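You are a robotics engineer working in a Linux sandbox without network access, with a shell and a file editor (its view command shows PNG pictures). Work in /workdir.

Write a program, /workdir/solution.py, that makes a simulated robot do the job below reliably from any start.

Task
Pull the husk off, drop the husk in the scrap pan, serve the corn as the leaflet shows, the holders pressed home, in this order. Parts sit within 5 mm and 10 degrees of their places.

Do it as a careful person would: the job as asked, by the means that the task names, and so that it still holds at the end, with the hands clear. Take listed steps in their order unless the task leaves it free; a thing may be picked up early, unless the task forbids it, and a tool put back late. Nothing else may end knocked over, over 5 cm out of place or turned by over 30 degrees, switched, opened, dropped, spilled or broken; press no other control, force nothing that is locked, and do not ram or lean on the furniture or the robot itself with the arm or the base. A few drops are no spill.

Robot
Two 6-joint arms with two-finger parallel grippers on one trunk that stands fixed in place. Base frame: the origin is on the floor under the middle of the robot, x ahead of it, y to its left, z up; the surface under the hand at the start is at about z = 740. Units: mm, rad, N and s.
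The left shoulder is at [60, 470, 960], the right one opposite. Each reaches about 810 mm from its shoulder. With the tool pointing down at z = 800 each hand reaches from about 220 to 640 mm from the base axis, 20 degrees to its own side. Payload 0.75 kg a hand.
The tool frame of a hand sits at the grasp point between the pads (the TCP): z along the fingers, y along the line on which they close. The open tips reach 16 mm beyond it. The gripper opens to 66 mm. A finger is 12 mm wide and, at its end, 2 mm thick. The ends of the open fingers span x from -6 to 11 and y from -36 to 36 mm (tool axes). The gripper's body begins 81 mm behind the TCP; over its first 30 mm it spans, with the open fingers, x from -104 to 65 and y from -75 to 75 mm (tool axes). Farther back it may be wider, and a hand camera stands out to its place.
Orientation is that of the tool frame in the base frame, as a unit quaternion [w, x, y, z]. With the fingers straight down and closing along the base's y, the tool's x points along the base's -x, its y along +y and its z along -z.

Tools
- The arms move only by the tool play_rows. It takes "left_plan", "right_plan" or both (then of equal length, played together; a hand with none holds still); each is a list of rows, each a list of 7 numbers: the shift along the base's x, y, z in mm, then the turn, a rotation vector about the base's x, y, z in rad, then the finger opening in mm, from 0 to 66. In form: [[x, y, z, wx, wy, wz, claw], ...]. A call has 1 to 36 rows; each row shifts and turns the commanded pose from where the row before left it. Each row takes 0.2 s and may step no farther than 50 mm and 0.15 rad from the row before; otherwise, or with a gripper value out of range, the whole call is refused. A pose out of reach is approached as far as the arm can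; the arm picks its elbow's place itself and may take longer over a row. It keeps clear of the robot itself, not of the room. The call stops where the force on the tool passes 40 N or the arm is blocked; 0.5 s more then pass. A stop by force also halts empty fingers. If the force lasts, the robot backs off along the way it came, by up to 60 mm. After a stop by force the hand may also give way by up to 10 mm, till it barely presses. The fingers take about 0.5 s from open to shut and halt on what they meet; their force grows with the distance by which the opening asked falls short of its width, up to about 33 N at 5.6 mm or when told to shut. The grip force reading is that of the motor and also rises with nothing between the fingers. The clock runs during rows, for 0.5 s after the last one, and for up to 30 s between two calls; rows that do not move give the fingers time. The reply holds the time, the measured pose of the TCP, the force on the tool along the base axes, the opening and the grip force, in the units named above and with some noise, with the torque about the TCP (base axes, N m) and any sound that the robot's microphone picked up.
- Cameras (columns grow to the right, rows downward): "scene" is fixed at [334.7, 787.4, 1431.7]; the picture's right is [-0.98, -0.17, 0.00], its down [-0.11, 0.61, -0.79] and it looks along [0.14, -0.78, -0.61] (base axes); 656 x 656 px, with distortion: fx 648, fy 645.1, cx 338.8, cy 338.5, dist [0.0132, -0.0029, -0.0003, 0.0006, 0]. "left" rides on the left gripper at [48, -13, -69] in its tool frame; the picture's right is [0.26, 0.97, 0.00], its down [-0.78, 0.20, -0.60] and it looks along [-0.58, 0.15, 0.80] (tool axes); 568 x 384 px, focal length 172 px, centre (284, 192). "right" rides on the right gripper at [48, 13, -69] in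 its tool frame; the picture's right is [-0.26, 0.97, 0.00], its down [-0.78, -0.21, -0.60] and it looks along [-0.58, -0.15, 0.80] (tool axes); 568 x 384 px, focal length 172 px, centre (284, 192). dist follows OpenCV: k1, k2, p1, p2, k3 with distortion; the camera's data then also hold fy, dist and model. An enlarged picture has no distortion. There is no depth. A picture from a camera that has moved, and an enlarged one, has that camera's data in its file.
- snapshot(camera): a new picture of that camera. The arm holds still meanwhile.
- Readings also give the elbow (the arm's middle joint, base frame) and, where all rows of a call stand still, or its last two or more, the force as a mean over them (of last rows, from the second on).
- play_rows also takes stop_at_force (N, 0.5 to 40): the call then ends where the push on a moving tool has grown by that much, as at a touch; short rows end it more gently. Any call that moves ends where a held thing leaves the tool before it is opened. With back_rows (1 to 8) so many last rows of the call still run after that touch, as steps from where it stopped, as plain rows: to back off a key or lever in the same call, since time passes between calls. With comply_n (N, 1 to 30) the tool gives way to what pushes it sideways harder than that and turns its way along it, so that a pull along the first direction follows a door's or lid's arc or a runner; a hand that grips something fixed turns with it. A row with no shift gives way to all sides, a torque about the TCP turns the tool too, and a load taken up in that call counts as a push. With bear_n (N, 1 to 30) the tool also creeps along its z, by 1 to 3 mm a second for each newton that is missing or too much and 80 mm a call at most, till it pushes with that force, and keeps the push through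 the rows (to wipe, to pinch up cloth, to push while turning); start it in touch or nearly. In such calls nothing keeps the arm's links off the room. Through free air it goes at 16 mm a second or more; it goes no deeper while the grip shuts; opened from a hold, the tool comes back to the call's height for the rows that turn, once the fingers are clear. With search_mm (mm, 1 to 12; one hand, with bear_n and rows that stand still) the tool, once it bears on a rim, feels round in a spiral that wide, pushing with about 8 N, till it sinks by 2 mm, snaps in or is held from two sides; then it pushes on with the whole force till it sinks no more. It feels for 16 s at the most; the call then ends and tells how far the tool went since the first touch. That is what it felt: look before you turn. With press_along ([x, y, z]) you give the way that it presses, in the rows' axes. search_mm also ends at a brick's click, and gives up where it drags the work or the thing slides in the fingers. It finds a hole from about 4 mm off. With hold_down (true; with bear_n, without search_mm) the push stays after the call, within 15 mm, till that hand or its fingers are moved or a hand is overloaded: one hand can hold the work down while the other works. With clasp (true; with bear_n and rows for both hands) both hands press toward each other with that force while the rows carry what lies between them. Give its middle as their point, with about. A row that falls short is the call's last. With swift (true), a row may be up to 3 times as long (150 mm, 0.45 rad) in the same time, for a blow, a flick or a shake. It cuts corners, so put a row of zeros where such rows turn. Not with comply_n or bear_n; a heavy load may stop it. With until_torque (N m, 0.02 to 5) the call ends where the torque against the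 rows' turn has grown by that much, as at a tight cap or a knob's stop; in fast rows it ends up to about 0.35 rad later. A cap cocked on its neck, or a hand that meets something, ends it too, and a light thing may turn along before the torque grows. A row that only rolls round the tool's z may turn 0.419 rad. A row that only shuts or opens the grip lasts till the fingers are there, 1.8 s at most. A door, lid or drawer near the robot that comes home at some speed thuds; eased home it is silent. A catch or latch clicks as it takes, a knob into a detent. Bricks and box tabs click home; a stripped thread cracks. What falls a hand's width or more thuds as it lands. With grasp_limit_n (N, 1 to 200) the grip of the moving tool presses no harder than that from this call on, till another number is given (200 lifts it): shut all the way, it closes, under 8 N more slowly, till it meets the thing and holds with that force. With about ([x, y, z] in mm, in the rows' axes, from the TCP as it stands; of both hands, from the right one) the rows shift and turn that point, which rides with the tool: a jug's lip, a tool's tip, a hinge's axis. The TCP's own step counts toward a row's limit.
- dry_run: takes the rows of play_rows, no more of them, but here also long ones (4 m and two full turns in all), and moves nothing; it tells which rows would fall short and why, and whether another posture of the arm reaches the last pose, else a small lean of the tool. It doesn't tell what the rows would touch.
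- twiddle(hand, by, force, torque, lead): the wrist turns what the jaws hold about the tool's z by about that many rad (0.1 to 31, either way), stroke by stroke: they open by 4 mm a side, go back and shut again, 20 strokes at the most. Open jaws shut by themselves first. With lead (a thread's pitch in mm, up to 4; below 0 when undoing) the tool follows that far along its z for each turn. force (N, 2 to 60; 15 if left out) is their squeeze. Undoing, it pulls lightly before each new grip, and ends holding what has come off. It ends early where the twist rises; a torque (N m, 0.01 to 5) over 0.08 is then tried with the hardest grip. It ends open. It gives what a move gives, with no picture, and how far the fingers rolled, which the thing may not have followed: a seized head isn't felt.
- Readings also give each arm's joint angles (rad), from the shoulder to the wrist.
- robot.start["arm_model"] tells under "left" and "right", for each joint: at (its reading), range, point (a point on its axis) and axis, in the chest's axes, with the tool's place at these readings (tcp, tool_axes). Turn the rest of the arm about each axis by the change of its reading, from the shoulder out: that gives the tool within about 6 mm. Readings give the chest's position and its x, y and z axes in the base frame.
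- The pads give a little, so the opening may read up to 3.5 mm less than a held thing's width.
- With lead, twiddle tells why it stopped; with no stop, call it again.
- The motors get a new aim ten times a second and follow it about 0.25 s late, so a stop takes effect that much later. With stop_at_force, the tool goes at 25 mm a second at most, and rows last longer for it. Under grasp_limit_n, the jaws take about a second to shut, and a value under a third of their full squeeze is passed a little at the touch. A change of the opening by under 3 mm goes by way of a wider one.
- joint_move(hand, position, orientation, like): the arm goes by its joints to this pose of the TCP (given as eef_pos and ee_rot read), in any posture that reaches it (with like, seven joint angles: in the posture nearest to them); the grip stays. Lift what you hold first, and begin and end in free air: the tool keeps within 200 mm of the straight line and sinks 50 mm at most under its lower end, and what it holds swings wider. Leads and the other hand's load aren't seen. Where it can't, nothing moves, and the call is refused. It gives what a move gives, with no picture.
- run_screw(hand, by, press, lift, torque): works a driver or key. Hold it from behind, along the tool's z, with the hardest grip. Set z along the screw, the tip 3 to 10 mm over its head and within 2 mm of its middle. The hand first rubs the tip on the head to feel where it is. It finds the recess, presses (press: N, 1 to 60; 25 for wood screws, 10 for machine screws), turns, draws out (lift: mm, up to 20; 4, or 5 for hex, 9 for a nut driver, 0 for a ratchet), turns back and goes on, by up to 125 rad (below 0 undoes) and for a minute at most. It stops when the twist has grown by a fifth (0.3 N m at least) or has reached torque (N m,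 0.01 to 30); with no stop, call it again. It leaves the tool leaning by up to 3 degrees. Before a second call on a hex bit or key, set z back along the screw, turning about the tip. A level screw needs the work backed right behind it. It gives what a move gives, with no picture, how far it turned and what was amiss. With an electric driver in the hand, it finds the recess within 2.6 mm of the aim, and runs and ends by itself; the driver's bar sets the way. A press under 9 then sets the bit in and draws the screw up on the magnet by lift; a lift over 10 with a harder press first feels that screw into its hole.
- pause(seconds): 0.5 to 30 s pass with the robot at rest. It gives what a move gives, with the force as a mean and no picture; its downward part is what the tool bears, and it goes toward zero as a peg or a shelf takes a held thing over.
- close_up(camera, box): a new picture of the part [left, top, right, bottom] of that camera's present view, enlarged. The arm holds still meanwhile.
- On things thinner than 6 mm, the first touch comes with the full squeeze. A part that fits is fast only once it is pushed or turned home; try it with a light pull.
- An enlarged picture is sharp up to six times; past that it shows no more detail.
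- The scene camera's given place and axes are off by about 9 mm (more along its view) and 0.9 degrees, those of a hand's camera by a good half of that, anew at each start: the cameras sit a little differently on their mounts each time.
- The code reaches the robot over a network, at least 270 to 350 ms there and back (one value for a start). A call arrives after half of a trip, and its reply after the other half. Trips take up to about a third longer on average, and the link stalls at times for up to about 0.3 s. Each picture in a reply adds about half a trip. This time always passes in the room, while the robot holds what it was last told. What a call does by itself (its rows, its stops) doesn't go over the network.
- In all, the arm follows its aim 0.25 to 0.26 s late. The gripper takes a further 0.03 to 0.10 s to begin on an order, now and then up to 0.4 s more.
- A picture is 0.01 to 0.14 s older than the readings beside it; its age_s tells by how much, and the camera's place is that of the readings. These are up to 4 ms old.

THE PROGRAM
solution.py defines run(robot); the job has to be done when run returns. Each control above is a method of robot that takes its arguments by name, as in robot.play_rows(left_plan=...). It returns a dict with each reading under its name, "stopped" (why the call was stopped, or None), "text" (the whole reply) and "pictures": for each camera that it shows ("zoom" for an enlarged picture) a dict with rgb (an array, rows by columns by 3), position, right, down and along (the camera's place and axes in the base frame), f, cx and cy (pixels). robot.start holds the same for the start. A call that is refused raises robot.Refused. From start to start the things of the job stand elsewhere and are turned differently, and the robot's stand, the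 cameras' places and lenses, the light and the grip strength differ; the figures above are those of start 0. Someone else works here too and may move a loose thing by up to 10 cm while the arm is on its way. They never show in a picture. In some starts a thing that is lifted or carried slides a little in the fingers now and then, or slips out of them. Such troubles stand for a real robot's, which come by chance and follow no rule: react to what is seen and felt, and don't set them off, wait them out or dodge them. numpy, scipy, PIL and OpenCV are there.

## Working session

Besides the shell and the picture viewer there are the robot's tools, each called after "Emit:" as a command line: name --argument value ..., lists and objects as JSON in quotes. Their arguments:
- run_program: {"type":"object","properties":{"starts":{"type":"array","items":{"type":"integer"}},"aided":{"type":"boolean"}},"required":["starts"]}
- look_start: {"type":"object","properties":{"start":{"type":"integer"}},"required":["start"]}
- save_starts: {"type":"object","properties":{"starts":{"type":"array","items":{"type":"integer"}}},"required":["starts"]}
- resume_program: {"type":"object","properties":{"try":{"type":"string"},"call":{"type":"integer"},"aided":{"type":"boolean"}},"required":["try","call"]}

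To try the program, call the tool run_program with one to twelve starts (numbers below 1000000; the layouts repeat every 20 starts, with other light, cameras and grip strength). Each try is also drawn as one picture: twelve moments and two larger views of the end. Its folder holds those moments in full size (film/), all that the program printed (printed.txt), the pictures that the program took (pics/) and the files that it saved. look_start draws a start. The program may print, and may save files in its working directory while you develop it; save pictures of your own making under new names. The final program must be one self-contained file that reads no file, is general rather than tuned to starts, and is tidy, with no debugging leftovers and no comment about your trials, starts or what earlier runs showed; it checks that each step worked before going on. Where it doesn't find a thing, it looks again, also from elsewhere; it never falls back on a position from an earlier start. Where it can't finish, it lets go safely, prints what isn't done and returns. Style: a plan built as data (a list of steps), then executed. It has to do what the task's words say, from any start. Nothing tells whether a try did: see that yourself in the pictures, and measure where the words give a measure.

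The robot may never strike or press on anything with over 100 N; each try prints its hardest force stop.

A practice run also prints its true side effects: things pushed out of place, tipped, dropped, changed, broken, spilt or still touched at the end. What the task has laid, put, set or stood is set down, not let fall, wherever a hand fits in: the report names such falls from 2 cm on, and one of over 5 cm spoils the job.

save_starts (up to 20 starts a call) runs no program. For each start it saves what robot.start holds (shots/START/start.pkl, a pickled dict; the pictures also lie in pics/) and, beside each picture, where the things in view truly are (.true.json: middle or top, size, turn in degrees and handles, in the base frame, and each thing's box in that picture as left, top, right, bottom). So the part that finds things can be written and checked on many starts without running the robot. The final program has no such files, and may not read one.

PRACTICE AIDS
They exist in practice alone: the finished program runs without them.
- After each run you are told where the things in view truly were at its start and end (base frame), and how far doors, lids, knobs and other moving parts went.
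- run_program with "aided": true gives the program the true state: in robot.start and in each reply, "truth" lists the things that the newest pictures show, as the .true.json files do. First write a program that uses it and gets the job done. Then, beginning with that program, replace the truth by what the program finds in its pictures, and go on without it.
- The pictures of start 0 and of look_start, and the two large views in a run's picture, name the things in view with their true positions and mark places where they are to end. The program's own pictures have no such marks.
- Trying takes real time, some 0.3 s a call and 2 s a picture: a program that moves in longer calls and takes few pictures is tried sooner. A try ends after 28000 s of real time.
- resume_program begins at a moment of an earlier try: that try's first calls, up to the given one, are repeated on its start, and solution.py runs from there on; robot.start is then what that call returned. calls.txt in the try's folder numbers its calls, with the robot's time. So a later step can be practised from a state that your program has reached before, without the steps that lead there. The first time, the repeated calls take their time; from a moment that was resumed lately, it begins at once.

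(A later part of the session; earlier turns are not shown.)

```bash
cd /workdir && cat src/e_things.py src/f_scene.py src/g_grips.py src/m_survey.py
```

```text
# ---------------------------------------------------------------- round things
# Each has its axis along the z of its frame.

def along(point, axis):
    """A frame at a point with its z along an axis; its x is level."""
    z = unit(axis)
    x = unit(np.cross(UP, z)) if abs(z[2]) < 0.999 else unit(np.cross([0, 1, 0], z))
    return Pose(point, np.stack([x, np.cross(z, x), z], 1))


def greenness(c):
    return np.minimum(c[..., 1] - c[..., 0], 1.5 * (c[..., 1] - c[..., 2])) / (c.sum(-1) + 0.3)


def holder_green(c):
    return 1.5 * np.clip(greenness(c), -0.02, 0.14)


def leaf_green(c):
    return 3.5 * np.clip(greenness(c), -0.06, 0.03)


def corn_yellow(c):
    red = np.maximum(c[..., 0] - c[..., 1], 0)
    return 2.5 * np.clip((c[..., 1] - c[..., 2] - 1.7 * red) / (c.sum(-1) + 0.3), -0.03, 0.09)


def china_white(c):
    return 0.3 * (c[..., 1] + c[..., 2])


def tin_grey(c):
    blue = blueness(c)
    return 1.5 * np.where(blue < 0.05, np.clip(blue, -0.12, 0), -0.12)


class Kind:
    """A kind of round thing.

    It has a mass, a colour that sets it off, and convex parts as they look. rest is the height of its axis when it
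    lies, and rough tells how far its outline may stray from the parts (mm)."""

    def __init__(self, name, mass, colour, rest, rough, *parts):
        self.name, self.mass, self.colour, self.rest, self.rough = name, mass, colour, rest, rough
        self.parts = [turned_part(*profile) for profile in parts]
        self.points = np.vstack(self.parts)
        self.radius = self.points[:, 0].max()
        self.ends = vec(self.points[:, 2].min(), self.points[:, 2].max())


# A holder's frame lies under its collar, and z points along the handle, away from the spike.
# An ear is a cob in its husk. Ear and husk have the frame of that cob, and z points to the husk's tip.
# The other frames lie in the middle.
SPIKE, HANDLE = 20.0, 40.0
COB_RADIUS, COB_END, COB_AXIS_Z = 22.0, 75.0, 30.5
CROCK_HALF = 18.0

HOLDER = Kind("holder", 0.0, holder_green, 10, 2.2, [(0, 10.9), (0.8, 11.25), (3, 11.25), (5, 8.3)],
              [(5, 8.1), (35, 8.1), (39, 7), (HANDLE, 6)])
COB = Kind("cob", 0.2, corn_yellow, COB_RADIUS, 5,
           [(s * z, r) for s in (-1, 1) for z, r in ((76.5, 17), (75, 20.5), (71, 23.2), (62, 24.2), (20, 24.2))])
LEAVES = [(-36, 28), (20, 28), (80, 28), (108, 23), (122, 15), (132, 7)]
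HUSK = Kind("husk", 0.04, leaf_green, 26, 5, LEAVES)
EAR = Kind("ear", 0.24, corn_yellow, 26, 5, LEAVES, [(-76.5, 17), (-75, 20.5), (-71, 23.2), (-62, 24.2), (-30, 24.2)])
CROCK = Kind("crock", 0.08, china_white, 22, 0.8, [(-CROCK_HALF, 22), (CROCK_HALF, 22)])

# Doubt about a pose: mm along its own x, y and z, and rad about its x and y.
STANDING, LYING = vec(7, 7, 0.4, 0.005, 0.005), vec(6, 0.5, 10, 0.01, 0.08)
IN_THE_AIR, IN_OWN_HAND = vec(1.5, 1.5, 4, 0.05, 0.04), vec(2, 2, 2, 0.06, 0.06)


def fit_pose(view, guess, doubt, feature, reaches):
    def pose(x):
        return guess * Pose(np.zeros(3), np.eye(3)).nudged(np.r_[x * doubt, 0])

    fit = EdgeFit(view, lambda x: pose(x).inverse() * view.pose, np.zeros(5), [feature], reaches)
    fit.pose, fit.quality = pose(fit.x), fit.share
    return fit


def top_green(view, pose, first, last):
    """How green the top of a lying thing is along this stretch."""
    x, z = np.meshgrid(np.arange(-12, 13, 3), np.arange(first, last, 3))
    return np.median(greenness(view.sample(view.image, view.project(pose.outer(np.stack([x, 0 * x + 21, z], -1))))))


def fit_round(view, kind, guess, doubt):
    """Fits a round thing near a guessed pose. The fit's quality is low unless all sides that show are matched."""
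    def outline(eye):
        return silhouette(kind.parts, eye, max(0.5, 1.5 * np.linalg.norm(eye.p) / view.f))

    view = view.coarser(max(1, kind.rough / 2 * view.f / np.linalg.norm(guess.p - view.pose.p)))
    reaches = np.geomspace(7 + kind.rough, kind.rough, 4)[[0, 1, 2, 3, 3]]
    fit = fit_pose(view, guess, doubt, (unhidden(view, outline), colour_step(kind.colour)), reaches)
    if fit.score:
        eye = fit.pose.inverse() * view.pose
        fit.quality = min(fit.share, fit.score / (0.6 * len(outline(eye))))
        if abs(unit(eye.p)[2]) < 0.9:
            ends = np.abs(fit.points[:, 2] - kind.ends.mean()) > 0.46 * np.ptp(kind.ends)
            fit.quality = min(fit.quality, 0.2 + fit.good[ends].sum() / (ends.sum() + 2))
        if kind is EAR and top_green(view, fit.pose, -30, 70) < max(0.004, top_green(view, fit.pose, -70, -42) + 0.005):
            fit.quality = fit.score = 0.0
    return fit


def fit_held(view, kind, guess):
    """Fits a thing in the camera's own hand. Of a holder, the collar and the handle's end stand clear."""
    def ends(eye):
        edges = silhouette(HOLDER.parts, eye, 0.4)
        beside_spike = np.abs(np.cross(unit(eye.p * [1, 1, 0]), edges[:, :3])[:, 2]) > 3
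        return edges[(edges[:, 2] < 4.5) & beside_spike | (edges[:, 2] > HANDLE - 2.5)]

    def response(profile):
        green = np.pad(greenness(profile), ((0, 0), (2, 2)), "edge")
        return np.linalg.norm(profile[:, 2:] - profile[:, :-2], axis=-1) * (green[:, :-6] - green[:, 6:] > 0.03)

    if kind is not HOLDER:
        return fit_round(view, kind, guess, IN_OWN_HAND)
    return fit_pose(view, guess, IN_OWN_HAND * [1, 1, 1, 0.5, 0.5], (ends, response), (5, 3, 2, 1.2, 0.7, 0.6))


def box_distance(points, half, radius=0.0):
    """Signed distance to a box round the origin, with these half sizes and rounded edges."""
    out = np.abs(points) - half + radius
    return np.linalg.norm(np.maximum(out, 0), axis=-1) + np.minimum(out.max(-1), 0) - radius


def patches(view, colour, near, reach, half, radius, yaws=(0,), count=8):
    """Level frames round a point in which a rounded box stands out in a colour, with its contrast, best first."""
    step = max(1.5, min(half) / 14)
    size = int((np.hypot(*half) + 12) / step)
    span = step * np.arange(-int(reach / step) - size, int(reach / step) + size + 1)
    ground = near + np.stack([*np.meshgrid(span, span), np.zeros((len(span),) * 2)], -1)
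    pixels = view.project(ground)
    seen = (view.shows(pixels) & (view.sample(finger_mask(view).astype(np.uint8), pixels) == 0)).astype(np.float32)
    value = colour(view.sample(view.image, pixels)).astype(np.float32) * seen
    stencil = (ground - near)[len(span) // 2 - size:, len(span) // 2 - size:][:2 * size + 1, :2 * size + 1]
    contrasts = []
    for yaw in yaws:
        depth = box_distance((stencil @ rot_z(yaw))[..., :2], half, radius)
        bands = [(band / band.sum()).astype(np.float32) for band in (abs(depth + 9) < 8, abs(depth - 6.5) < 4.5)]
        (inner, outer), shares = ([cv2.filter2D(image, -1, band) for band in bands] for image in (value, seen))
        shown = np.clip(np.minimum(*shares), 0, 1)
        contrasts.append((inner / np.maximum(shares[0], 0.1) - outer / np.maximum(shares[1], 0.1))
                         * np.sqrt(shown) * (shown > 0.35))
    contrast = np.max(contrasts, 0) * (np.linalg.norm(ground - near, axis=-1) < reach)
    found = []
    while len(found) < count and contrast.max() > 0.015:
        top = np.unravel_index(contrast.argmax(), contrast.shape)
        frame = Pose(ground[top], rot_z(yaws[np.argmax([c[top] for c in contrasts])]))
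        found.append((frame, contrast[top]))
        contrast[box_distance(frame.inner(ground)[..., :2], half, radius) < 0.5 * min(half)] = 0
    return found


def find_lying(view, kind, near, reach, count):
    """Fits of things of this kind whose axes lie level round a point."""
    half, fits = vec(np.ptp(kind.ends) / 2, kind.radius), []
    for frame, _ in patches(view, kind.colour, near, reach, half, 8, np.arange(0, 180, 6) * DEG, count):
        guesses = [along(frame.p - kind.ends.mean() * axis, axis) for axis in (frame.R[:, 0], -frame.R[:, 0])]
        fits.append(best(fit_round(view, kind, guess, LYING) for guess in guesses))
    return fits


def find_standing(view, kind, near, reach, count):
    """Fits of things of this kind that stand round a point."""
    middle = kind.ends.mean() * UP
    found = patches(view, kind.colour, near + middle, reach, vec(1, 1) * kind.radius, kind.radius, count=count)
    return [fit_round(view, kind, along(frame.p - middle, UP), STANDING) for frame, _ in found]


PAN_HALF = vec(137.5, 62.5, 50)


def find_pan(view, near):
    """The pan's frame on the table, with x along it toward the left; or None."""
    rim = vec(*near[:2], TABLE + PAN_HALF[2])
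    for frame, contrast in patches(view, tin_grey, rim, 200, PAN_HALF[:2], 15, np.arange(44, 137, 2) * DEG, 1):
        if contrast > 0.045:
            return frame.shifted(-PAN_HALF[2] * UP)
    return None


def leaves_in_pan(view, pan):
    """The part of the pan's floor that leaves are seen to cover."""
    x, y = np.meshgrid(np.arange(-120, 121, 3), np.arange(-45, 46, 3))
    pixels = view.project(pan.outer(np.stack([x, y, 0 * x + 35], -1)))
    seen = view.shows(pixels) & (view.sample(finger_mask(view).astype(np.uint8), pixels) == 0)
    return np.mean(seen & (greenness(view.sample(view.image, pixels)) > 0.004))


def find_hole(view, guess, outward):
    """The ray (base frame) to the dark dot in a cob's end face near a guessed point, or None."""
    face, step = along(guess, outward), 0.25
    u, v = np.meshgrid(np.arange(-16, 16, step), np.arange(-34, 34, step))
    pixels = view.project(face.outer(np.stack([u, v, 0 * u], -1)))
    image = cv2.GaussianBlur(view.sample(view.image, pixels), (0, 0), 0.5 / step)
    corn = (2 * image[..., 0] - image[..., 2]) * view.shows(pixels)
    ring = np.sort([np.roll(corn, np.round(p[:2] / step).astype(int), (0, 1)) for p in circle(0, 4.5, 12)], 0)[2]
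    contrast = (ring - corn) / (ring + 0.1) * view.shows(pixels, 8) * (np.abs(u) < 11) * (np.abs(v) < 29)
    top = np.unravel_index(contrast.argmax(), u.shape)
    if contrast[top] < 0.2:
        return None
    dark = np.clip(0.7 * ring[top] + 0.3 * corn[top] - corn, 0, 0.3 * (ring[top] - corn[top]))
    dark *= np.hypot(u - u[top], v - v[top]) < 4
    return unit(face.outer(vec((dark * u).sum(), (dark * v).sum(), 0) / dark.sum()) - view.pose.p)


def cob_shift(before, after, hole, outward):
    """How far outward a cob has moved between two pictures, by the kernels on top of its end; or None."""
    step, face = 0.3, along(hole, outward)

    def kernels(view, lengths, arc):
        length, angle = np.meshgrid(np.arange(*lengths, step), np.arange(-arc, arc, step) / COB_RADIUS)
        points = np.stack([COB_RADIUS * np.sin(angle), COB_RADIUS * np.cos(angle), length], -1)
        image = view.sample(view.image, view.project(face.outer(points)))
        return cv2.GaussianBlur(image, (0, 0), 0.4 / step) - cv2.GaussianBlur(image, (0, 0), 4 / step)

    match = cv2.matchTemplate(kernels(after, (-27, 14), 15), kernels(before, (-15, 2), 11), cv2.TM_CCOEFF_NORMED)
    _, likeness, _, (column, _) = cv2.minMaxLoc(match)
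    log("likeness %.2f" % likeness, round(column * step - 12, 1))
    return column * step - 12 if likeness > 0.45 else None


# ---------------------------------------------------------------- what stands where

BOARD_TOP, BLOCK_TOP, PAN_FLOOR = TABLE + 12, TABLE + 36, TABLE + 4
BOARD_HALF, BLOCK_HALF, TRAY_HALF = vec(150, 137, 12), vec(45, 90, 36), vec(60, 135, 12)
ROOM = 8.0      # mm that the hands like to keep from what they pass


class Thing:
    """A round thing."""

    def __init__(self, kind, pose):
        self.kind, self.pose = kind, pose
        self.placed = False     # it has come to its place
        self.doubted = False    # it may have been pushed since it was seen
        self.holders = {}       # of a cob: those that stick in it, by the side

    def seen_from(self, frame):
        return Thing(self.kind, frame.inverse() * self.pose)

    @property
    def axis(self):
        return self.pose.R[:, 2]

    @property
    def upright(self):
        return self.axis[2] > 0.9

    def distance(self, points):
        x, y, z = np.moveaxis(self.pose.inner(points), -1, 0)
        half = vec(self.kind.radius, np.ptp(self.kind.ends) / 2)
        return box_distance(np.stack([np.hypot(x, y), z - self.kind.ends.mean()], -1), half)

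    def surroundings(self):
        """The corners of a box round it, with some room."""
        return self.pose.outer([(x, y, z) for x in (-1, 1) for y in (-1, 1) for z in self.kind.ends + [-9, 9]]
                               * vec(self.kind.radius + 9, self.kind.radius + 9, 1))


def hand_points(width):
    """Points all over the side of the hand that faces the work, in the tool's frame."""
    points = []
    for z in np.r_[np.arange(-58, TIP_Z, 4.5), TIP_Z]:
        back, front, thick = (np.interp(z, FINGER_SECTIONS[:, 0], FINGER_SECTIONS[:, k]) for k in (1, 2, 3))
        points += [(x, s * (width / 2 * GAP_PER_WIDTH + t), z)
                   for x in np.linspace(back, front, 3) for t in (0, thick) for s in (-1, 1)]
    for a, b, half in (((-25, -81), (25, -81), 75), ((-25, -81), (-102, -96), 25), ((-102, -96), (-111, -117), 25),
                       ((-111, -117), (-45, -210), 35), ((40, -70), (65, -78), 35), ((65, -78), (45, -210), 35)):
        points += [(x, y, z) for x, z in np.linspace(a, b, 8) for y in np.linspace(-half, half, half // 6)]
    return np.array(points)


class Scene:
    """What is known of the table: the frames of the dishes and boards, and the things that no hand holds."""

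    def __init__(self):
        self.server = self.server_found = self.pan = None
        self.board = self.tray = self.block = None      # the cobs' board, the holders' board and the block on it
        self.things = []
        self.served = []    # the cobs in their grooves
        self.lost = []      # things that are not where they were

    def loose(self, kind):
        return [thing for thing in self.things if thing.kind is kind and not thing.placed]

    def groove(self, number):
        return along(self.server.outer([GROOVES[number], 0, COB_AXIS_Z]), self.server.R[:, 1])

    def ring(self):
        return along(self.server.outer([RING_X, 0, PLATE_Z + CROCK_HALF]), UP)

    def move_server(self, pose):
        for thing in self.things:
            if thing.placed:
                thing.pose = pose * self.server.inverse() * thing.pose
        self.server = pose

    def boxes(self):
        """The pan and the boards: frame, half sizes and the height at which things rest on them."""
        boxes = ((self.pan, PAN_HALF, PAN_FLOOR), (self.block, BLOCK_HALF, BLOCK_TOP),
                 (self.tray, TRAY_HALF, BOARD_TOP), (self.board, BOARD_HALF, BOARD_TOP))
        return [box for box in boxes if box[0]]

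    def support(self, points):
        """The heights of what lies under these points."""
        heights = [TABLE + server_height(*self.server.inner(points).T[:2])]
        heights += [top * np.all(np.abs(frame.inner(points)[:, :2]) < half[:2], 1) for frame, half, top in self.boxes()]
        return np.max(heights, 0)

    def at_rest(self, kind, pose):
        """The pose of a lying thing once it is level and on what is under it."""
        height = self.support(pose.outer(np.outer(0.8 * np.linspace(*kind.ends, 9), UP))).max() + kind.rest
        return along(vec(*pose.p[:2], height), pose.R[:, 2] * [1, 1, 0])

    def distances(self, points, but=()):
        """How near these points come to the table, the server, and each box and thing."""
        x, y, z = self.server.inner(points).T
        found = [z, np.maximum(np.maximum(np.abs(x) - PLATE_X, np.abs(y) - PLATE_Y), z - server_height(x, y))]
        found += [box_distance(frame.inner(points), half) for frame, half, _ in self.boxes()]
        found += [thing.distance(points) for thing in self.things if thing not in but]
        return np.array([d.min() for d in found])

    def squeeze(self, arm, poses, width, but=(), cargo=np.zeros((0, 3))):
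        """How tight it is for a hand in these poses: 0 with room to spare, infinite if it can't be there."""
        if any(arm.solve(pose) is None for pose in poses):
            return np.inf
        points = np.vstack([hand_points(width), cargo])
        gaps = self.distances(np.vstack([pose.outer(points) for pose in poses]), but)
        return np.inf if gaps.min() < -0.5 else (np.maximum(ROOM - gaps, 0) ** 2).sum()


def roomiest(options, squeeze):
    """The option with the least squeeze, earlier ones being favoured; None if none will do."""
    costs = [squeeze(option) + 0.7 * rank for rank, option in enumerate(options)]
    return options[np.argmin(costs)] if costs and min(costs) < np.inf else None


# ---------------------------------------------------------------- grips

PAD_X = 2.7       # the middle of the fingertips along the tool's x
OPENING = {HOLDER: 32, COB: 62, EAR: 66, HUSK: 66, CROCK: 62}
LET_GO = {HOLDER: 26, COB: 54, EAR: 62, HUSK: 62, CROCK: 52}
GRIPPED = {HOLDER: (9, 21), COB: (35, 48), EAR: (37, 57), HUSK: (40, 57), CROCK: (35, 47)}


def in_hand(angle, at, depth):
    """The pose in the tool's frame of a round thing that is gripped at its own z = at, so deep beyond the TCP.

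    Its -z makes this angle (degrees) with the fingers, toward the camera's side."""
    R = rot_y(angle * DEG + np.pi)
    return Pose(vec(PAD_X, 0, depth) - at * R[:, 2], R)


def aim(held, place, wrist):
    """The tool pose that has a held round thing in a place, with the wrist off to this side of its axis."""
    def frame(z, side):
        x = unit(side - (side @ z) * z)
        return np.stack([x, np.cross(z, x), z], 1)

    R = frame(place.R[:, 2], wrist) @ frame(held.R[:, 2], -UP).T
    return Pose(place.p - R @ held.p, R)


class Grip:
    """A way to take a thing: its pose in the hand, the wrist's side, and how far back and up the hand starts."""

    def __init__(self, held, wrist, back=0, up=0):
        self.held, self.wrist, self.back, self.up = held, wrist, back, up

    def pose(self, place, away=0.0):
        """The tool's pose; away runs from 0 in the grip to 1 where the hand starts."""
        pose = aim(self.held, place, self.wrist)
        return pose.shifted(away * (self.up * UP - self.back * pose.R[:, 2]))


def banked(place, angles=(0, 14, -14, 27, -27)):
    """Sides for the wrist above a lying thing."""
    return [np.cos(a * DEG) * UP + np.sin(a * DEG) * place.R[:, 0] for a in angles]


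def lying_grips(place, angles, at, depth=7, back=0, up=60):
    return [Grip(in_hand(angle, at, depth), wrist, back, up) for wrist in banked(place) for angle in angles]


def standing_grips(held, heading, spread, back, up, step=10):
    """Grips with the fingers pointing about this heading, give or take the spread (degrees)."""
    turns = sorted(range(-spread, spread + 1, step), key=abs)
    return [Grip(held, -level(heading + a * DEG), back, up) for a in turns]


# ---------------------------------------------------------------- getting ready

WOOD = vec(1.135, 1, 0.815)      # the table's hue in a balanced picture


def viewpoint(arm, target, heading, lean, roll, distance):
    """A pose that has the target in the free part of the hand's picture; angles in degrees, as for the right hand."""
    m = INWARD[arm.side]
    R = tool_axes(m * heading * DEG, lean * DEG) @ rot_z(m * roll * DEG)
    sight = R @ arm.mount.R @ unit(vec(0, -0.35, 1))
    return arm.raised(Pose(target - distance * sight - R @ arm.mount.p, R))


def first_sight(rig, arm, server):
    """Looks over the middle of the table until the server is seen."""
    spots = [vec(440, y, TABLE) for y in (0, -90, 90, 0)]
    for target, distance in zip(([server.p] if server else []) + spots, (300, 300, 330, 330, 380)):
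        rig.go(arm, viewpoint(arm, target, 90, 35, 0, distance))
        fit = seek_server(rig.look(arm))
        if fit:
            return fit.server
    raise Trouble("the server was not found")


def find_mount(rig, arm, server):
    for shift in (-45, -20, -70):
        above = server.outer([shift, -10 * INWARD[arm.side], 120])
        rig.go(arm, arm.raised(Pose(above, tool_axes(INWARD[arm.side] * 90 * DEG, 35 * DEG))))
        mount = calibrate_mount(rig.look(arm, (194, 100, 374, 222)))
        if mount:
            return mount
    raise Trouble(f"the {arm.side} camera does not see its fingers")


def white_balance(views, server):
    """The gains that give the wood round the server the same hue for every camera."""
    points = np.array([(x, y, 0) for x in range(-150, 200, 4) for y in range(-130, 131, 4)])
    points = server.outer(points[box_distance(points[:, :2], vec(PLATE_X, PLATE_Y)) > 12])
    colours = np.vstack([view.sample(view.image, view.project(points))[view.shows(view.project(points))]
                         for view in views])
    wood = colours[(blueness(colours) < -0.045) & (colours.max(1) < 0.98) & (colours.min(1) > 0.3)]
    return WOOD / np.median(wood / wood[:, 1:2], 0)


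def calibrate(rig):
    """Measures the joint offsets and camera mounts of both arms against the server, and returns its pose."""
    server, sightings = None, []
    for arm in rig.arms:
        server = first_sight(rig, arm, server)
        arm.mount = find_mount(rig, arm, server)
        for angles in ((90, 30, -10, 260), (110, 55, -60, 270), (-30, 40, 90, 270), (30, 40, 0, 270)):
            rig.go(arm, viewpoint(arm, server.p, *angles))
            view = rig.look(arm)
            fit = seek_server(view, server)
            if fit:
                sightings.append((view, fit))
        rig.park(arm)
    while all(sum(view.arm is arm for view, _ in sightings) >= 3 for arm in rig.arms):
        server, errors, misses = adjust_arms(sightings, server)
        log("calibration", misses.max().round(2), min(round(float(f.share), 2) for _, f in sightings), len(misses))
        if misses.max() < 1.3:
            for arm in rig.arms:
                arm.offset, arm.mount = errors[arm][:6], arm.mount.nudged(errors[arm][6:])
                arm.gains = arm.gains * white_balance([view for view, _ in sightings if view.arm is arm], server)
            return server
        del sightings[misses.argmax()]
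    raise Trouble("the views of the server do not agree")
```

```bash
cd /workdir && cat src/n_handle.py src/p_husk.py
```

```text
# ---------------------------------------------------------------- looking things up

LOOKOUTS = [("right", 450, -290), ("left", 440, 255), ("right", 430, -70), ("left", 430, 70),
            ("right", 380, -380), ("left", 380, 390), ("right", 540, -200), ("left", 540, 200),
            ("right", 330, -170), ("left", 330, 170), ("left", 520, 400)]
FOOT = {HOLDER: BLOCK_TOP, CROCK: BOARD_TOP + CROCK_HALF}      # the height of the frames of things that stand


def lookouts(rig, near):
    """Yields pictures of the table from one place after another, those near a point first, and their middles."""
    for side, x, y in sorted(LOOKOUTS, key=lambda spot: np.hypot(spot[1] - near[0], spot[2] - near[1])):
        arm = getattr(rig, side)
        rig.go(arm, viewpoint(arm, vec(x, y, TABLE + 35), 90, 12, 0, 370))
        yield rig.look(arm), vec(x, y, 0)


def new_things(known, kind, fits, least):
    """Things for the good fits that do not belong to any known one, best first."""
    found = []
    for fit in sorted(fits, key=lambda fit: -fit.quality):
        core = fit.pose.outer(np.outer(kind.ends.mean() + np.ptp(kind.ends) * vec(-0.3, 0, 0.3), UP))
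        if fit.quality > least and all(other.distance(core).min() > 0 for other in known + found):
            found.append(Thing(kind, fit.pose))
    return found


def row_frame(things, heading):
    """The frame on the table under the middle of things in rows; its x lies along them, near this heading."""
    points = np.array([thing.pose.p for thing in things]) * [1, 1, 0]
    middle = points.mean(0)
    lengthwise = heading_of(np.linalg.svd(points - middle)[2][0])
    return planar(*middle[:2], heading + wrap(2 * (lengthwise - heading)) / 2)


def survey_right(rig, scene):
    """Finds the pan, and the holders in their block."""
    for view, spot in lookouts(rig, vec(450, -400)):
        scene.pan = scene.pan or find_pan(view, spot + [50, 0, 0])
        fits = find_standing(view, HOLDER, spot + BLOCK_TOP * UP, 220, 8)
        holders = new_things([], HOLDER, fits, 0.25)
        log("holders", [round(f.quality, 2) for f in fits], scene.pan and scene.pan.p)
        if scene.pan and len(holders) == 8:
            block = row_frame(holders, 90 * DEG) * Pose(np.zeros(3), rot_z(-90 * DEG))
            if all(np.all(np.abs(block.inner(h.pose.p)[:2]) < BLOCK_HALF[:2] - 10) for h in holders):
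                scene.block, scene.tray = block, block.shifted(-36 * block.R[:, 1])
                scene.things += holders
                return
    raise Trouble("the pan and the eight holders were not found")


def survey_left(rig, scene):
    """Finds the ear, the bare cobs and their board."""
    for view, spot in lookouts(rig, vec(440, 280)):
        found = []
        for kind, count in ((EAR, 1), (COB, 3)):
            fits = find_lying(view, kind, spot + (BOARD_TOP + kind.rest) * UP, 220, 6)
            log(kind.name, [round(f.quality, 2) for f in fits])
            found += new_things(found, kind, fits, 0.3)[:count]
        if len(found) == 4:
            row = row_frame(found[1:], 0)
            scene.board = row.shifted(row.R @ vec(-39, 48, 0))
            scene.things += found
            return
    raise Trouble("the ear and the three bare cobs were not found")


def search(rig, scene, kind, near):
    """Looks from one place after another until no thing of this kind is lost, or all places are tried."""
    for view, spot in lookouts(rig, near):
        fits = find_standing(view, kind, spot + FOOT[kind] * UP, 220, 10) if kind in FOOT else []
        if kind is not CROCK:
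            fits += find_lying(view, kind, spot + (TABLE + 8 + kind.rest) * UP, 220, 12)
        log("search", kind.name, view.name[:4], [round(f.quality, 2) for f in fits])
        for thing in new_things(scene.things, kind, fits, 0.22):
            lost = [other for other in scene.lost if other.kind is kind]
            if lost and confirm(rig, scene, view, thing):
                scene.things.append(thing)
                scene.lost.remove(lost[0])
        if not any(other.kind is kind for other in scene.lost):
            return


def confirm(rig, scene, view, thing):
    """Tells by an enlarged picture whether a thing is there, and is not just a known one seen against the table."""
    if not thing.upright:
        middle = thing.pose.outer(thing.kind.ends.mean() * UP)
        height = scene.at_rest(thing.kind, thing.pose).p[2]
        thing.pose = thing.pose.shifted(view.on_plane(view.project(middle), height) - middle)
    middle = thing.pose.outer(thing.kind.ends.mean() * UP)
    sight = middle + np.outer(np.arange(0, 70, 4), unit(view.pose.p - middle))
    if any(other.distance(sight).min() < 0 for other in scene.things if other.kind is thing.kind):
        return False
    fit = fit_round(rig.look_closely(view.arm, thing.surroundings()), thing.kind, thing.pose,
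                    STANDING if thing.upright else LYING)
    log("confirm", thing.kind.name, round(fit.quality, 2), fit.pose.p, fit.pose.R[:, 2])
    thing.pose = fit.pose
    return fit.quality > 0.4


def find(rig, scene, kind):
    """The loose things of a kind; lost ones are looked for first."""
    for thing in scene.lost:
        if thing.kind is kind:
            search(rig, scene, kind, thing.pose.p)
            break
    if not scene.loose(kind):
        raise Trouble(f"no {kind.name} was found")
    return scene.loose(kind)


def mislay(scene, *things):
    for thing in things:
        if thing in scene.things:
            scene.things.remove(thing)
            scene.lost.append(thing)


def see(rig, scene, arm, thing):
    """Looks at a thing from close by and puts its pose right. Returns whether it was seen."""
    kind, resting = thing.kind, thing in scene.things
    doubt = IN_THE_AIR if not resting else STANDING if thing.upright else LYING
    if doubt is LYING and not thing.placed:
        thing.pose = scene.at_rest(kind, thing.pose)
    view = rig.look(arm)
    fits = [fit_round(view, kind, thing.pose, doubt)]
    if resting and not thing.placed and fits[0].quality < 0.6:
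        fits += (find_standing if thing.upright else find_lying)(view, kind, thing.pose.p, 120, 4)
    others = [other for other in scene.things if other is not thing and other.kind is kind]
    found = new_things(others, kind, fits, 0.42)
    log("see", kind.name, view.name[:4], [round(f.quality, 2) for f in fits[:3]], found and (found[0].pose.p - thing.pose.p).round(1))
    if found:
        axis = found[0].axis * (np.sign(found[0].axis @ thing.axis) if kind is COB else 1)
        thing.pose = along(found[0].pose.p, axis)
    return bool(found)


def see_held(rig, arm, view=None):
    """Looks how a thing sits in the fingers."""
    thing = arm.thing
    thing.pose = arm.pose * arm.held
    view = view or rig.look_closely(arm, thing.surroundings())
    fit = fit_held(view, thing.kind, arm.pose * arm.held)
    if fit.quality < 0.6:
        pads = Pose(vec(PAD_X, 0, 7), np.eye(3))
        slips = [pads * Pose(vec(x, 0, z), rot_y(a * DEG)) * pads.inverse() * arm.held
                 for x in (0, -7, 7) for z in (0, 5) for a in (0, -18, 18)]
        fit = best(fit_held(view, thing.kind, arm.pose * held) for held in slips)
    log("held", thing.kind.name, view.name[:4], round(fit.quality, 2), (arm.pose.inverse() * fit.pose).p - arm.held.p, np.round(np.arccos(-(arm.pose.inverse() * fit.pose).R[2, 2]) / DEG))
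    if fit.quality > 0.4:
        thing.pose, arm.held = fit.pose, arm.pose.inverse() * fit.pose


def see_server(rig, scene, view):
    """Puts the server's pose right as this picture shows it. Returns whether it was seen about where it stood."""
    known, spread = scene.server, vec(5, 5, 1.5, 0.004, 0.004, 0.02)
    held = [Thing(arm.thing.kind, arm.pose * arm.held) for arm in rig.arms if arm.thing]
    feature = server_feature(view, [thing.seen_from(known) for thing in scene.things + held])
    fit = EdgeFit(view, lambda x: known.nudged(x * spread).inverse() * view.pose, np.zeros(6), [feature], (7, 4, 2, 1.2))
    log("server", view.name[:4], round(fit.share, 2), round(fit.score), fit.x * spread * [1, 1, 1, 57, 57, 57])
    if fit.share < 0.3 or fit.score < 15:
        return False
    across = np.abs(fit.points[:, 1]) > GROOVE_END - 1
    if fit.good[across].sum() < 0.35 * across.sum() - 1:
        return False
    seen, middle = known.nudged(fit.x * spread), fit.points[fit.good].mean(0)
    under, yaw = view.on_plane(view.project(seen.outer(middle)), TABLE + middle[2]), heading_of(seen.R[:, 0])
    scene.move_server(planar(*(under - rot_z(yaw) @ middle)[:2], yaw))
    return True


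def find_server(rig, scene):
    """Looks for the server from other places: where it stood, or else anywhere."""
    for view, _ in lookouts(rig, scene.server.p):
        if see_server(rig, scene, view):
            return
        served = [thing.seen_from(scene.server) for thing in scene.things if thing.placed]
        fit = seek_server(view, doubt=0.3, served=served)
        if fit:
            scene.move_server(fit.server)
            see_server(rig, scene, view)
            scene.server_found = scene.server
            return
    raise Trouble("the server was not found")


def check_server(rig, scene, arm):
    """Looks how the server stands from where a hand is, and returns the picture.

    If the server isn't made out, it is looked for from elsewhere, and the hand comes back to it."""
    view, beside = rig.look(arm), scene.server.inverse() * arm.pose
    if not see_server(rig, scene, view):
        find_server(rig, scene)
        rig.go(arm, scene.server * beside)
        view = rig.look(arm)
        see_server(rig, scene, view)
    return view


# ---------------------------------------------------------------- taking and leaving

def choose_grip(scene, arm, thing, grips, place=None):
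    """The roomiest of the ways that grips(place) lists to take a thing; or None."""
    place = place or thing.pose
    return roomiest(grips(place), lambda grip: scene.squeeze(arm, [grip.pose(place, away) for away in (0, 0.5, 1)],
                                                             OPENING[thing.kind], [thing]))


def first_in_reach(scene, arms, things, grips):
    """The first of these things that one of these hands can take, with that hand."""
    for thing, arm in itertools.product(things, arms):
        if choose_grip(scene, arm, thing, grips):
            return arm, thing
    raise Trouble("what is needed next is out of reach")


def approach(rig, scene, arm, thing, grips, spying):
    """Brings the open hand close to a thing, by sight, and returns the grip to take it with."""
    def come(options):
        grip = choose_grip(scene, arm, thing, options)
        if grip is None:
            raise Trouble(f"the {arm.side} hand cannot get at the {thing.kind.name}")
        rig.go(arm, grip.pose(thing.pose, 1), alone=thing in scene.loose(thing.kind))
        return grip

    arm.claw = OPENING[thing.kind]
    for _ in range(4):
        grip, expected = come(spying or grips), thing.pose
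        if not see(rig, scene, arm, thing):
            mislay(scene, *[thing] * (not thing.placed))
            raise Trouble(f"the {thing.kind.name} is not where it was")
        if np.linalg.norm(thing.pose.p - expected.p) < 14 and thing.axis @ expected.R[:, 2] > 0.98:
            return come(grips) if spying else grip
        if thing.kind is HOLDER and thing.upright:
            mislay(scene, *[holder for holder in scene.loose(HOLDER) if holder.upright])
            raise Trouble("the holders do not stand as they did")
    raise Trouble(f"the {thing.kind.name} does not keep still")


def take(rig, scene, arm, thing, grips, spying=None):
    """Takes hold of a thing.

    grips(pose) lists the ways to do so, the best first. The hand looks from where it starts, or else from where
    one of the spying grips would start."""
    grip = approach(rig, scene, arm, thing, grips, spying)
    narrow, wide = GRIPPED[thing.kind]
    try:
        rig.move(arm, grip.pose(thing.pose, 0.7), grip.pose(thing.pose), speed=55)
        rig.settle(arm, grip.pose(thing.pose))
        if not narrow < rig.grip(arm, 0) < wide:
            raise Trouble(f"the {arm.side} hand missed the {thing.kind.name}")
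    except Trouble:
        log("missed", arm.width)
        rig.grip(arm, OPENING[thing.kind])
        rig.move(arm, grip.pose(thing.pose, 1), speed=55, free=False)
        raise
    log("shut", arm.side, thing.kind.name, arm.width, arm.error)
    seen = arm.pose.inverse() * thing.pose
    arm.thing, arm.held = thing, along(seen.p * [1, 0, 1], seen.R[:, 2] * [1, 0, 1])
    if thing in scene.things:
        scene.things.remove(thing)


def let_go(rig, scene, arm, back=0, up=0):
    """Opens the hand and draws it away, back along its fingers and up."""
    thing, arm.thing, arm.bound = arm.thing, None, False
    if thing is not rig.other(arm).thing:
        thing.pose = along((arm.pose * arm.held).p, (arm.pose * arm.held).R[:, 2])
        scene.things.append(thing)
    rig.grip(arm, LET_GO[thing.kind])
    rig.move(arm, arm.pose.shifted(up * UP - back * arm.pose.R[:, 2]), speed=90, free=False)
    return thing


def slipped(arm):
    return arm.thing and arm.width < GRIPPED[arm.thing.kind][0]


def check_hold(*arms):
    for arm in arms:
        if slipped(arm):
            raise Trouble(f"the {arm.thing.kind.name} slipped out of the {arm.side} hand")


def hand_over(rig, scene, giver, place, wrist, grips):
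    """One hand holds its thing out in a place, and the other takes it."""
    taker, thing = rig.other(giver), giver.thing
    rig.go(giver, aim(giver.held, place, wrist))
    check_hold(giver)
    thing.pose = giver.pose * giver.held
    take(rig, scene, taker, thing, grips)
    let_go(rig, scene, giver, back=50)
    check_hold(taker)


def choose_setting(scene, arm, kind, grips, place):
    """The grip with which a hand can best set a thing down in a place, and how tight that is."""
    def squeeze(grip):
        return scene.squeeze(arm, [grip.pose(place).shifted(up * UP) for up in (0, 15, 30)], LET_GO[kind])

    grip = roomiest(grips, squeeze)
    return grip, squeeze(grip) if grip else np.inf


def carry(rig, scene, arm, pose):
    """Lifts what the hand holds and takes it to a pose, as low over the table as it can go."""
    start, cargo = arm.pose, arm.held.outer(arm.thing.kind.points)
    for rise in range(24, 80, 12):
        first = start.shifted(rise * UP)
        last = pose.shifted(max(first.p[2] - pose.p[2], 0) * UP)
        way = [first.towards(last, t) for t in np.linspace(0, 1, 30)]
        smooth = np.linalg.norm(rotvec(pose.R @ start.R.T)) < 100 * DEG and not arm.astray
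        if smooth and scene.squeeze(arm, way, arm.width, cargo=cargo) < 10:
            rig.give_way(arm, pose)
            rig.move(arm, first, last, pose, speed=130)
            break
    else:
        rig.go(arm, pose)
    check_hold(arm)


def set_down(rig, arm, wrist, place):
    """Lowers what the hand holds into a place from just above it. Returns how far above that it has stopped."""
    pose = aim(arm.held, place, wrist)
    rig.move(arm, pose.shifted(max(arm.pose.p[2] - pose.p[2], 18) * UP), pose.shifted(17 * UP), speed=45)
    for height in (14, 11.5, 9.5):
        rig.ease({arm: arm.steer(pose.shifted(height * UP))})
    rig.settle(arm, pose.shifted(9.5 * UP), within=0.6)
    log("hover", arm.error)
    for height in (5, 1.5, -1.5):
        rig.ease({arm: arm.steer(pose.shifted(height * UP), UP)})
    check_hold(arm)
    log("set down", (arm.pose * arm.held).p - place.p, arm.force)
    return (arm.pose * arm.held).p[2] - place.p[2]


def stands_in_hand(arm):
    """Whether what a hand holds is gripped from its top."""
    return arm.thing.kind in FOOT and abs(arm.held.R[2, 2]) > 0.7


def free_places(scene, kind, axes, near):
    """Yields poses with one of these axes in which a thing rests flat and clear of all else, near a point first."""
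    spots = [vec(x, y, 0) for x in range(290, 560, 12) for y in range(-380, 381, 12)]
    for spot, axis in itertools.product(sorted(spots, key=lambda spot: np.linalg.norm((spot - near)[:2])), axes):
        body = along(spot, axis).outer(kind.points[::4])
        heights = scene.support(body + 8 * unit((body - body.mean(0)) * [1, 1, 0]))
        lift = heights[0] - (body[:, 2].min() if axis[2] else -kind.rest)
        if np.all(heights == heights[0]) and heights[0] in (TABLE, BOARD_TOP, BLOCK_TOP) and body[:, 0].min() > 270:
            if scene.distances(body + (lift + 12) * UP).min() > 7:
                yield along(spot + lift * UP, axis)


def put_aside(rig, scene, arm, near, hardship=lambda place: 0):
    """Sets what a hand holds down in a free place near a point; hardship(place) tells how unfit one is."""
    kind, standing = arm.thing.kind, stands_in_hand(arm)

    def setting(place):
        if standing:
            grips = standing_grips(arm.held, heading_of(place.p - SHOULDER[arm.side]), 30, 0, 0, 15)
            place = place.shifted((SPIKE if kind is HOLDER else 0) * UP)
        else:
            grips = [Grip(arm.held, UP)]
            tips = grips[0].pose(place).outer(hand_points(arm.width))[:, 2].min()
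            place = place.shifted(np.clip(place.p[2] - kind.rest + 1 - tips, 0, 15) * UP)
        return place, *choose_setting(scene, arm, kind, grips, place)

    axes = [UP] if standing else [level(a * DEG) for a in (90, -90, 180)]
    settings = (setting(place) for place in free_places(scene, kind, axes, near))
    chosen = roomiest(list(itertools.islice((s for s in settings if s[1]), 25)), lambda s: s[2] + hardship(s[0]))
    if chosen is None:
        raise Trouble(f"there is no place to set the {kind.name} down")
    place, grip, _ = chosen
    log("aside", place.p, place.R[:, 2])
    carry(rig, scene, arm, grip.pose(place).shifted(22 * UP))
    set_down(rig, arm, grip.wrist, place)
    thing = let_go(rig, scene, arm, up=50)
    if kind is CROCK:
        thing.pose = along(vec(*thing.pose.p[:2], place.p[2]), UP)
    elif standing:
        mislay(scene, thing)


def empty_hand(rig, scene, arm):
    if arm.thing:
        put_aside(rig, scene, arm, vec(380, -200 * INWARD[arm.side], 0))


# ---------------------------------------------------------------- the husk

BARE_END, PULL = -55, 135      # where the cob is held, along its axis, and how far the husk is drawn


def husk_grips(place):
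    return lying_grips(place, (60, 52), 55)


def end_grips(at):
    """Grips from the side of the husk's mouth."""
    return lambda place: lying_grips(place, (228, 222, 217), at, back=45, up=10)


def bring_within_reach(rig, scene, ear):
    """The left hand draws the ear along its axis until the right one can get at the bare end, and the husk has room.

    Where no such move will do, it lifts the ear and lays it where one will."""
    left, right = rig.arms

    def workable(place):
        drawn = [aim(left.held, place.shifted(mm * place.R[:, 2] + 2 * UP), -left.pose.R[:, 2]) for mm in (0, 70, PULL)]
        return (scene.squeeze(left, drawn, left.width) < np.inf and
                all(choose_grip(scene, right, ear, end_grips(at), place) for at in (BARE_END, BARE_END + 12)))

    for mm in range(0, 140, 10):
        if workable(ear.pose.shifted(-mm * ear.axis)):
            if mm:
                rig.move(left, left.pose.shifted(-mm * ear.axis), speed=40, free=False)
            ear.pose = left.pose * left.held
            return
    left.bound = False
    put_aside(rig, scene, left, vec(340, 240, 0), lambda place: 0 if place.R[1, 2] > 0.9 else np.inf)
    raise Trouble("the right hand could not reach the bare end of the cob")


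def pull_husk(rig, scene):
    left, right = rig.arms
    empty_hand(rig, scene, left)
    ear = find(rig, scene, EAR)[0]
    take(rig, scene, left, ear, husk_grips)
    left.bound = True
    bring_within_reach(rig, scene, ear)
    take(rig, scene, right, ear, end_grips(BARE_END))
    right.bound = True
    if right.width > GRIPPED[COB][1]:
        raise Trouble("the right hand has caught the husk")
    rig.move(left, left.pose.shifted(PULL * ear.axis + 2 * UP), speed=45, free=False)
    check_hold(left, right)
    drawn = ((left.pose * left.held).p - (right.pose * right.held).p) @ ear.axis
    log("drawn", drawn)
    if drawn < PULL - 18:
        raise Trouble("the husk did not come off")
    left.thing, left.bound = Thing(HUSK, left.pose * left.held), False
    right.thing = Thing(COB, right.pose * right.held)
    rig.move(right, right.pose.shifted(-4 * UP), speed=25, free=False)
    let_go(rig, scene, right, back=45, up=15)


def look_into_pan(rig, scene):
    """Puts the pan's place right, and returns whether the husk lies in it."""
    arm, known = rig.right, scene.pan
    rig.go(arm, viewpoint(arm, known.p + 30 * UP, 90, 20, 0, 300))
    for view in itertools.chain([rig.look(arm)], (view for view, _ in lookouts(rig, known.p))):
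        pan = find_pan(view, known.p)
        if pan:
            scene.pan = pan
            log("pan", view.name[:4], pan.p - known.p, round(leaves_in_pan(view, pan), 2))
            return leaves_in_pan(view, pan) > 0.09
    raise Trouble("the pan was not found")


def drop_husk(rig, scene):
    left, right = rig.arms
    if not right.thing and look_into_pan(rig, scene) and not left.thing:
        scene.lost = [thing for thing in scene.lost if thing.kind is not HUSK]
        scene.things = [thing for thing in scene.things if thing.kind is not HUSK]
        return
    if not left.thing and not right.thing:
        husk = find(rig, scene, HUSK)[0]
        direct = choose_grip(scene, right, husk, end_grips(-10))
        take(rig, scene, *((right, husk, end_grips(-10)) if direct else (left, husk, husk_grips)))
    if left.thing:
        hand_over(rig, scene, left, along(vec(380, 100, 850), level(85 * DEG)), UP, end_grips(-10))

    def in_pan():
        return aim(right.held, along(scene.pan.outer([-62, 0, 44]), scene.pan.R[:, 0]), UP)

    rig.go(right, in_pan().shifted(vec(-140, -40, 190)))
    pan = find_pan(rig.look(right), scene.pan.p)
    log("pan again", pan and pan.p - scene.pan.p)
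    if pan and np.linalg.norm(pan.p - scene.pan.p) > 12:
        scene.pan = pan
    rig.go(right, in_pan().shifted(90 * UP))
    check_hold(right)
    rig.move(right, in_pan(), speed=80)
    husk = let_go(rig, scene, right, up=110)
    mislay(scene, husk)
    if not look_into_pan(rig, scene):
        raise Trouble("the husk is not seen in the pan")
    scene.lost.remove(husk)
```

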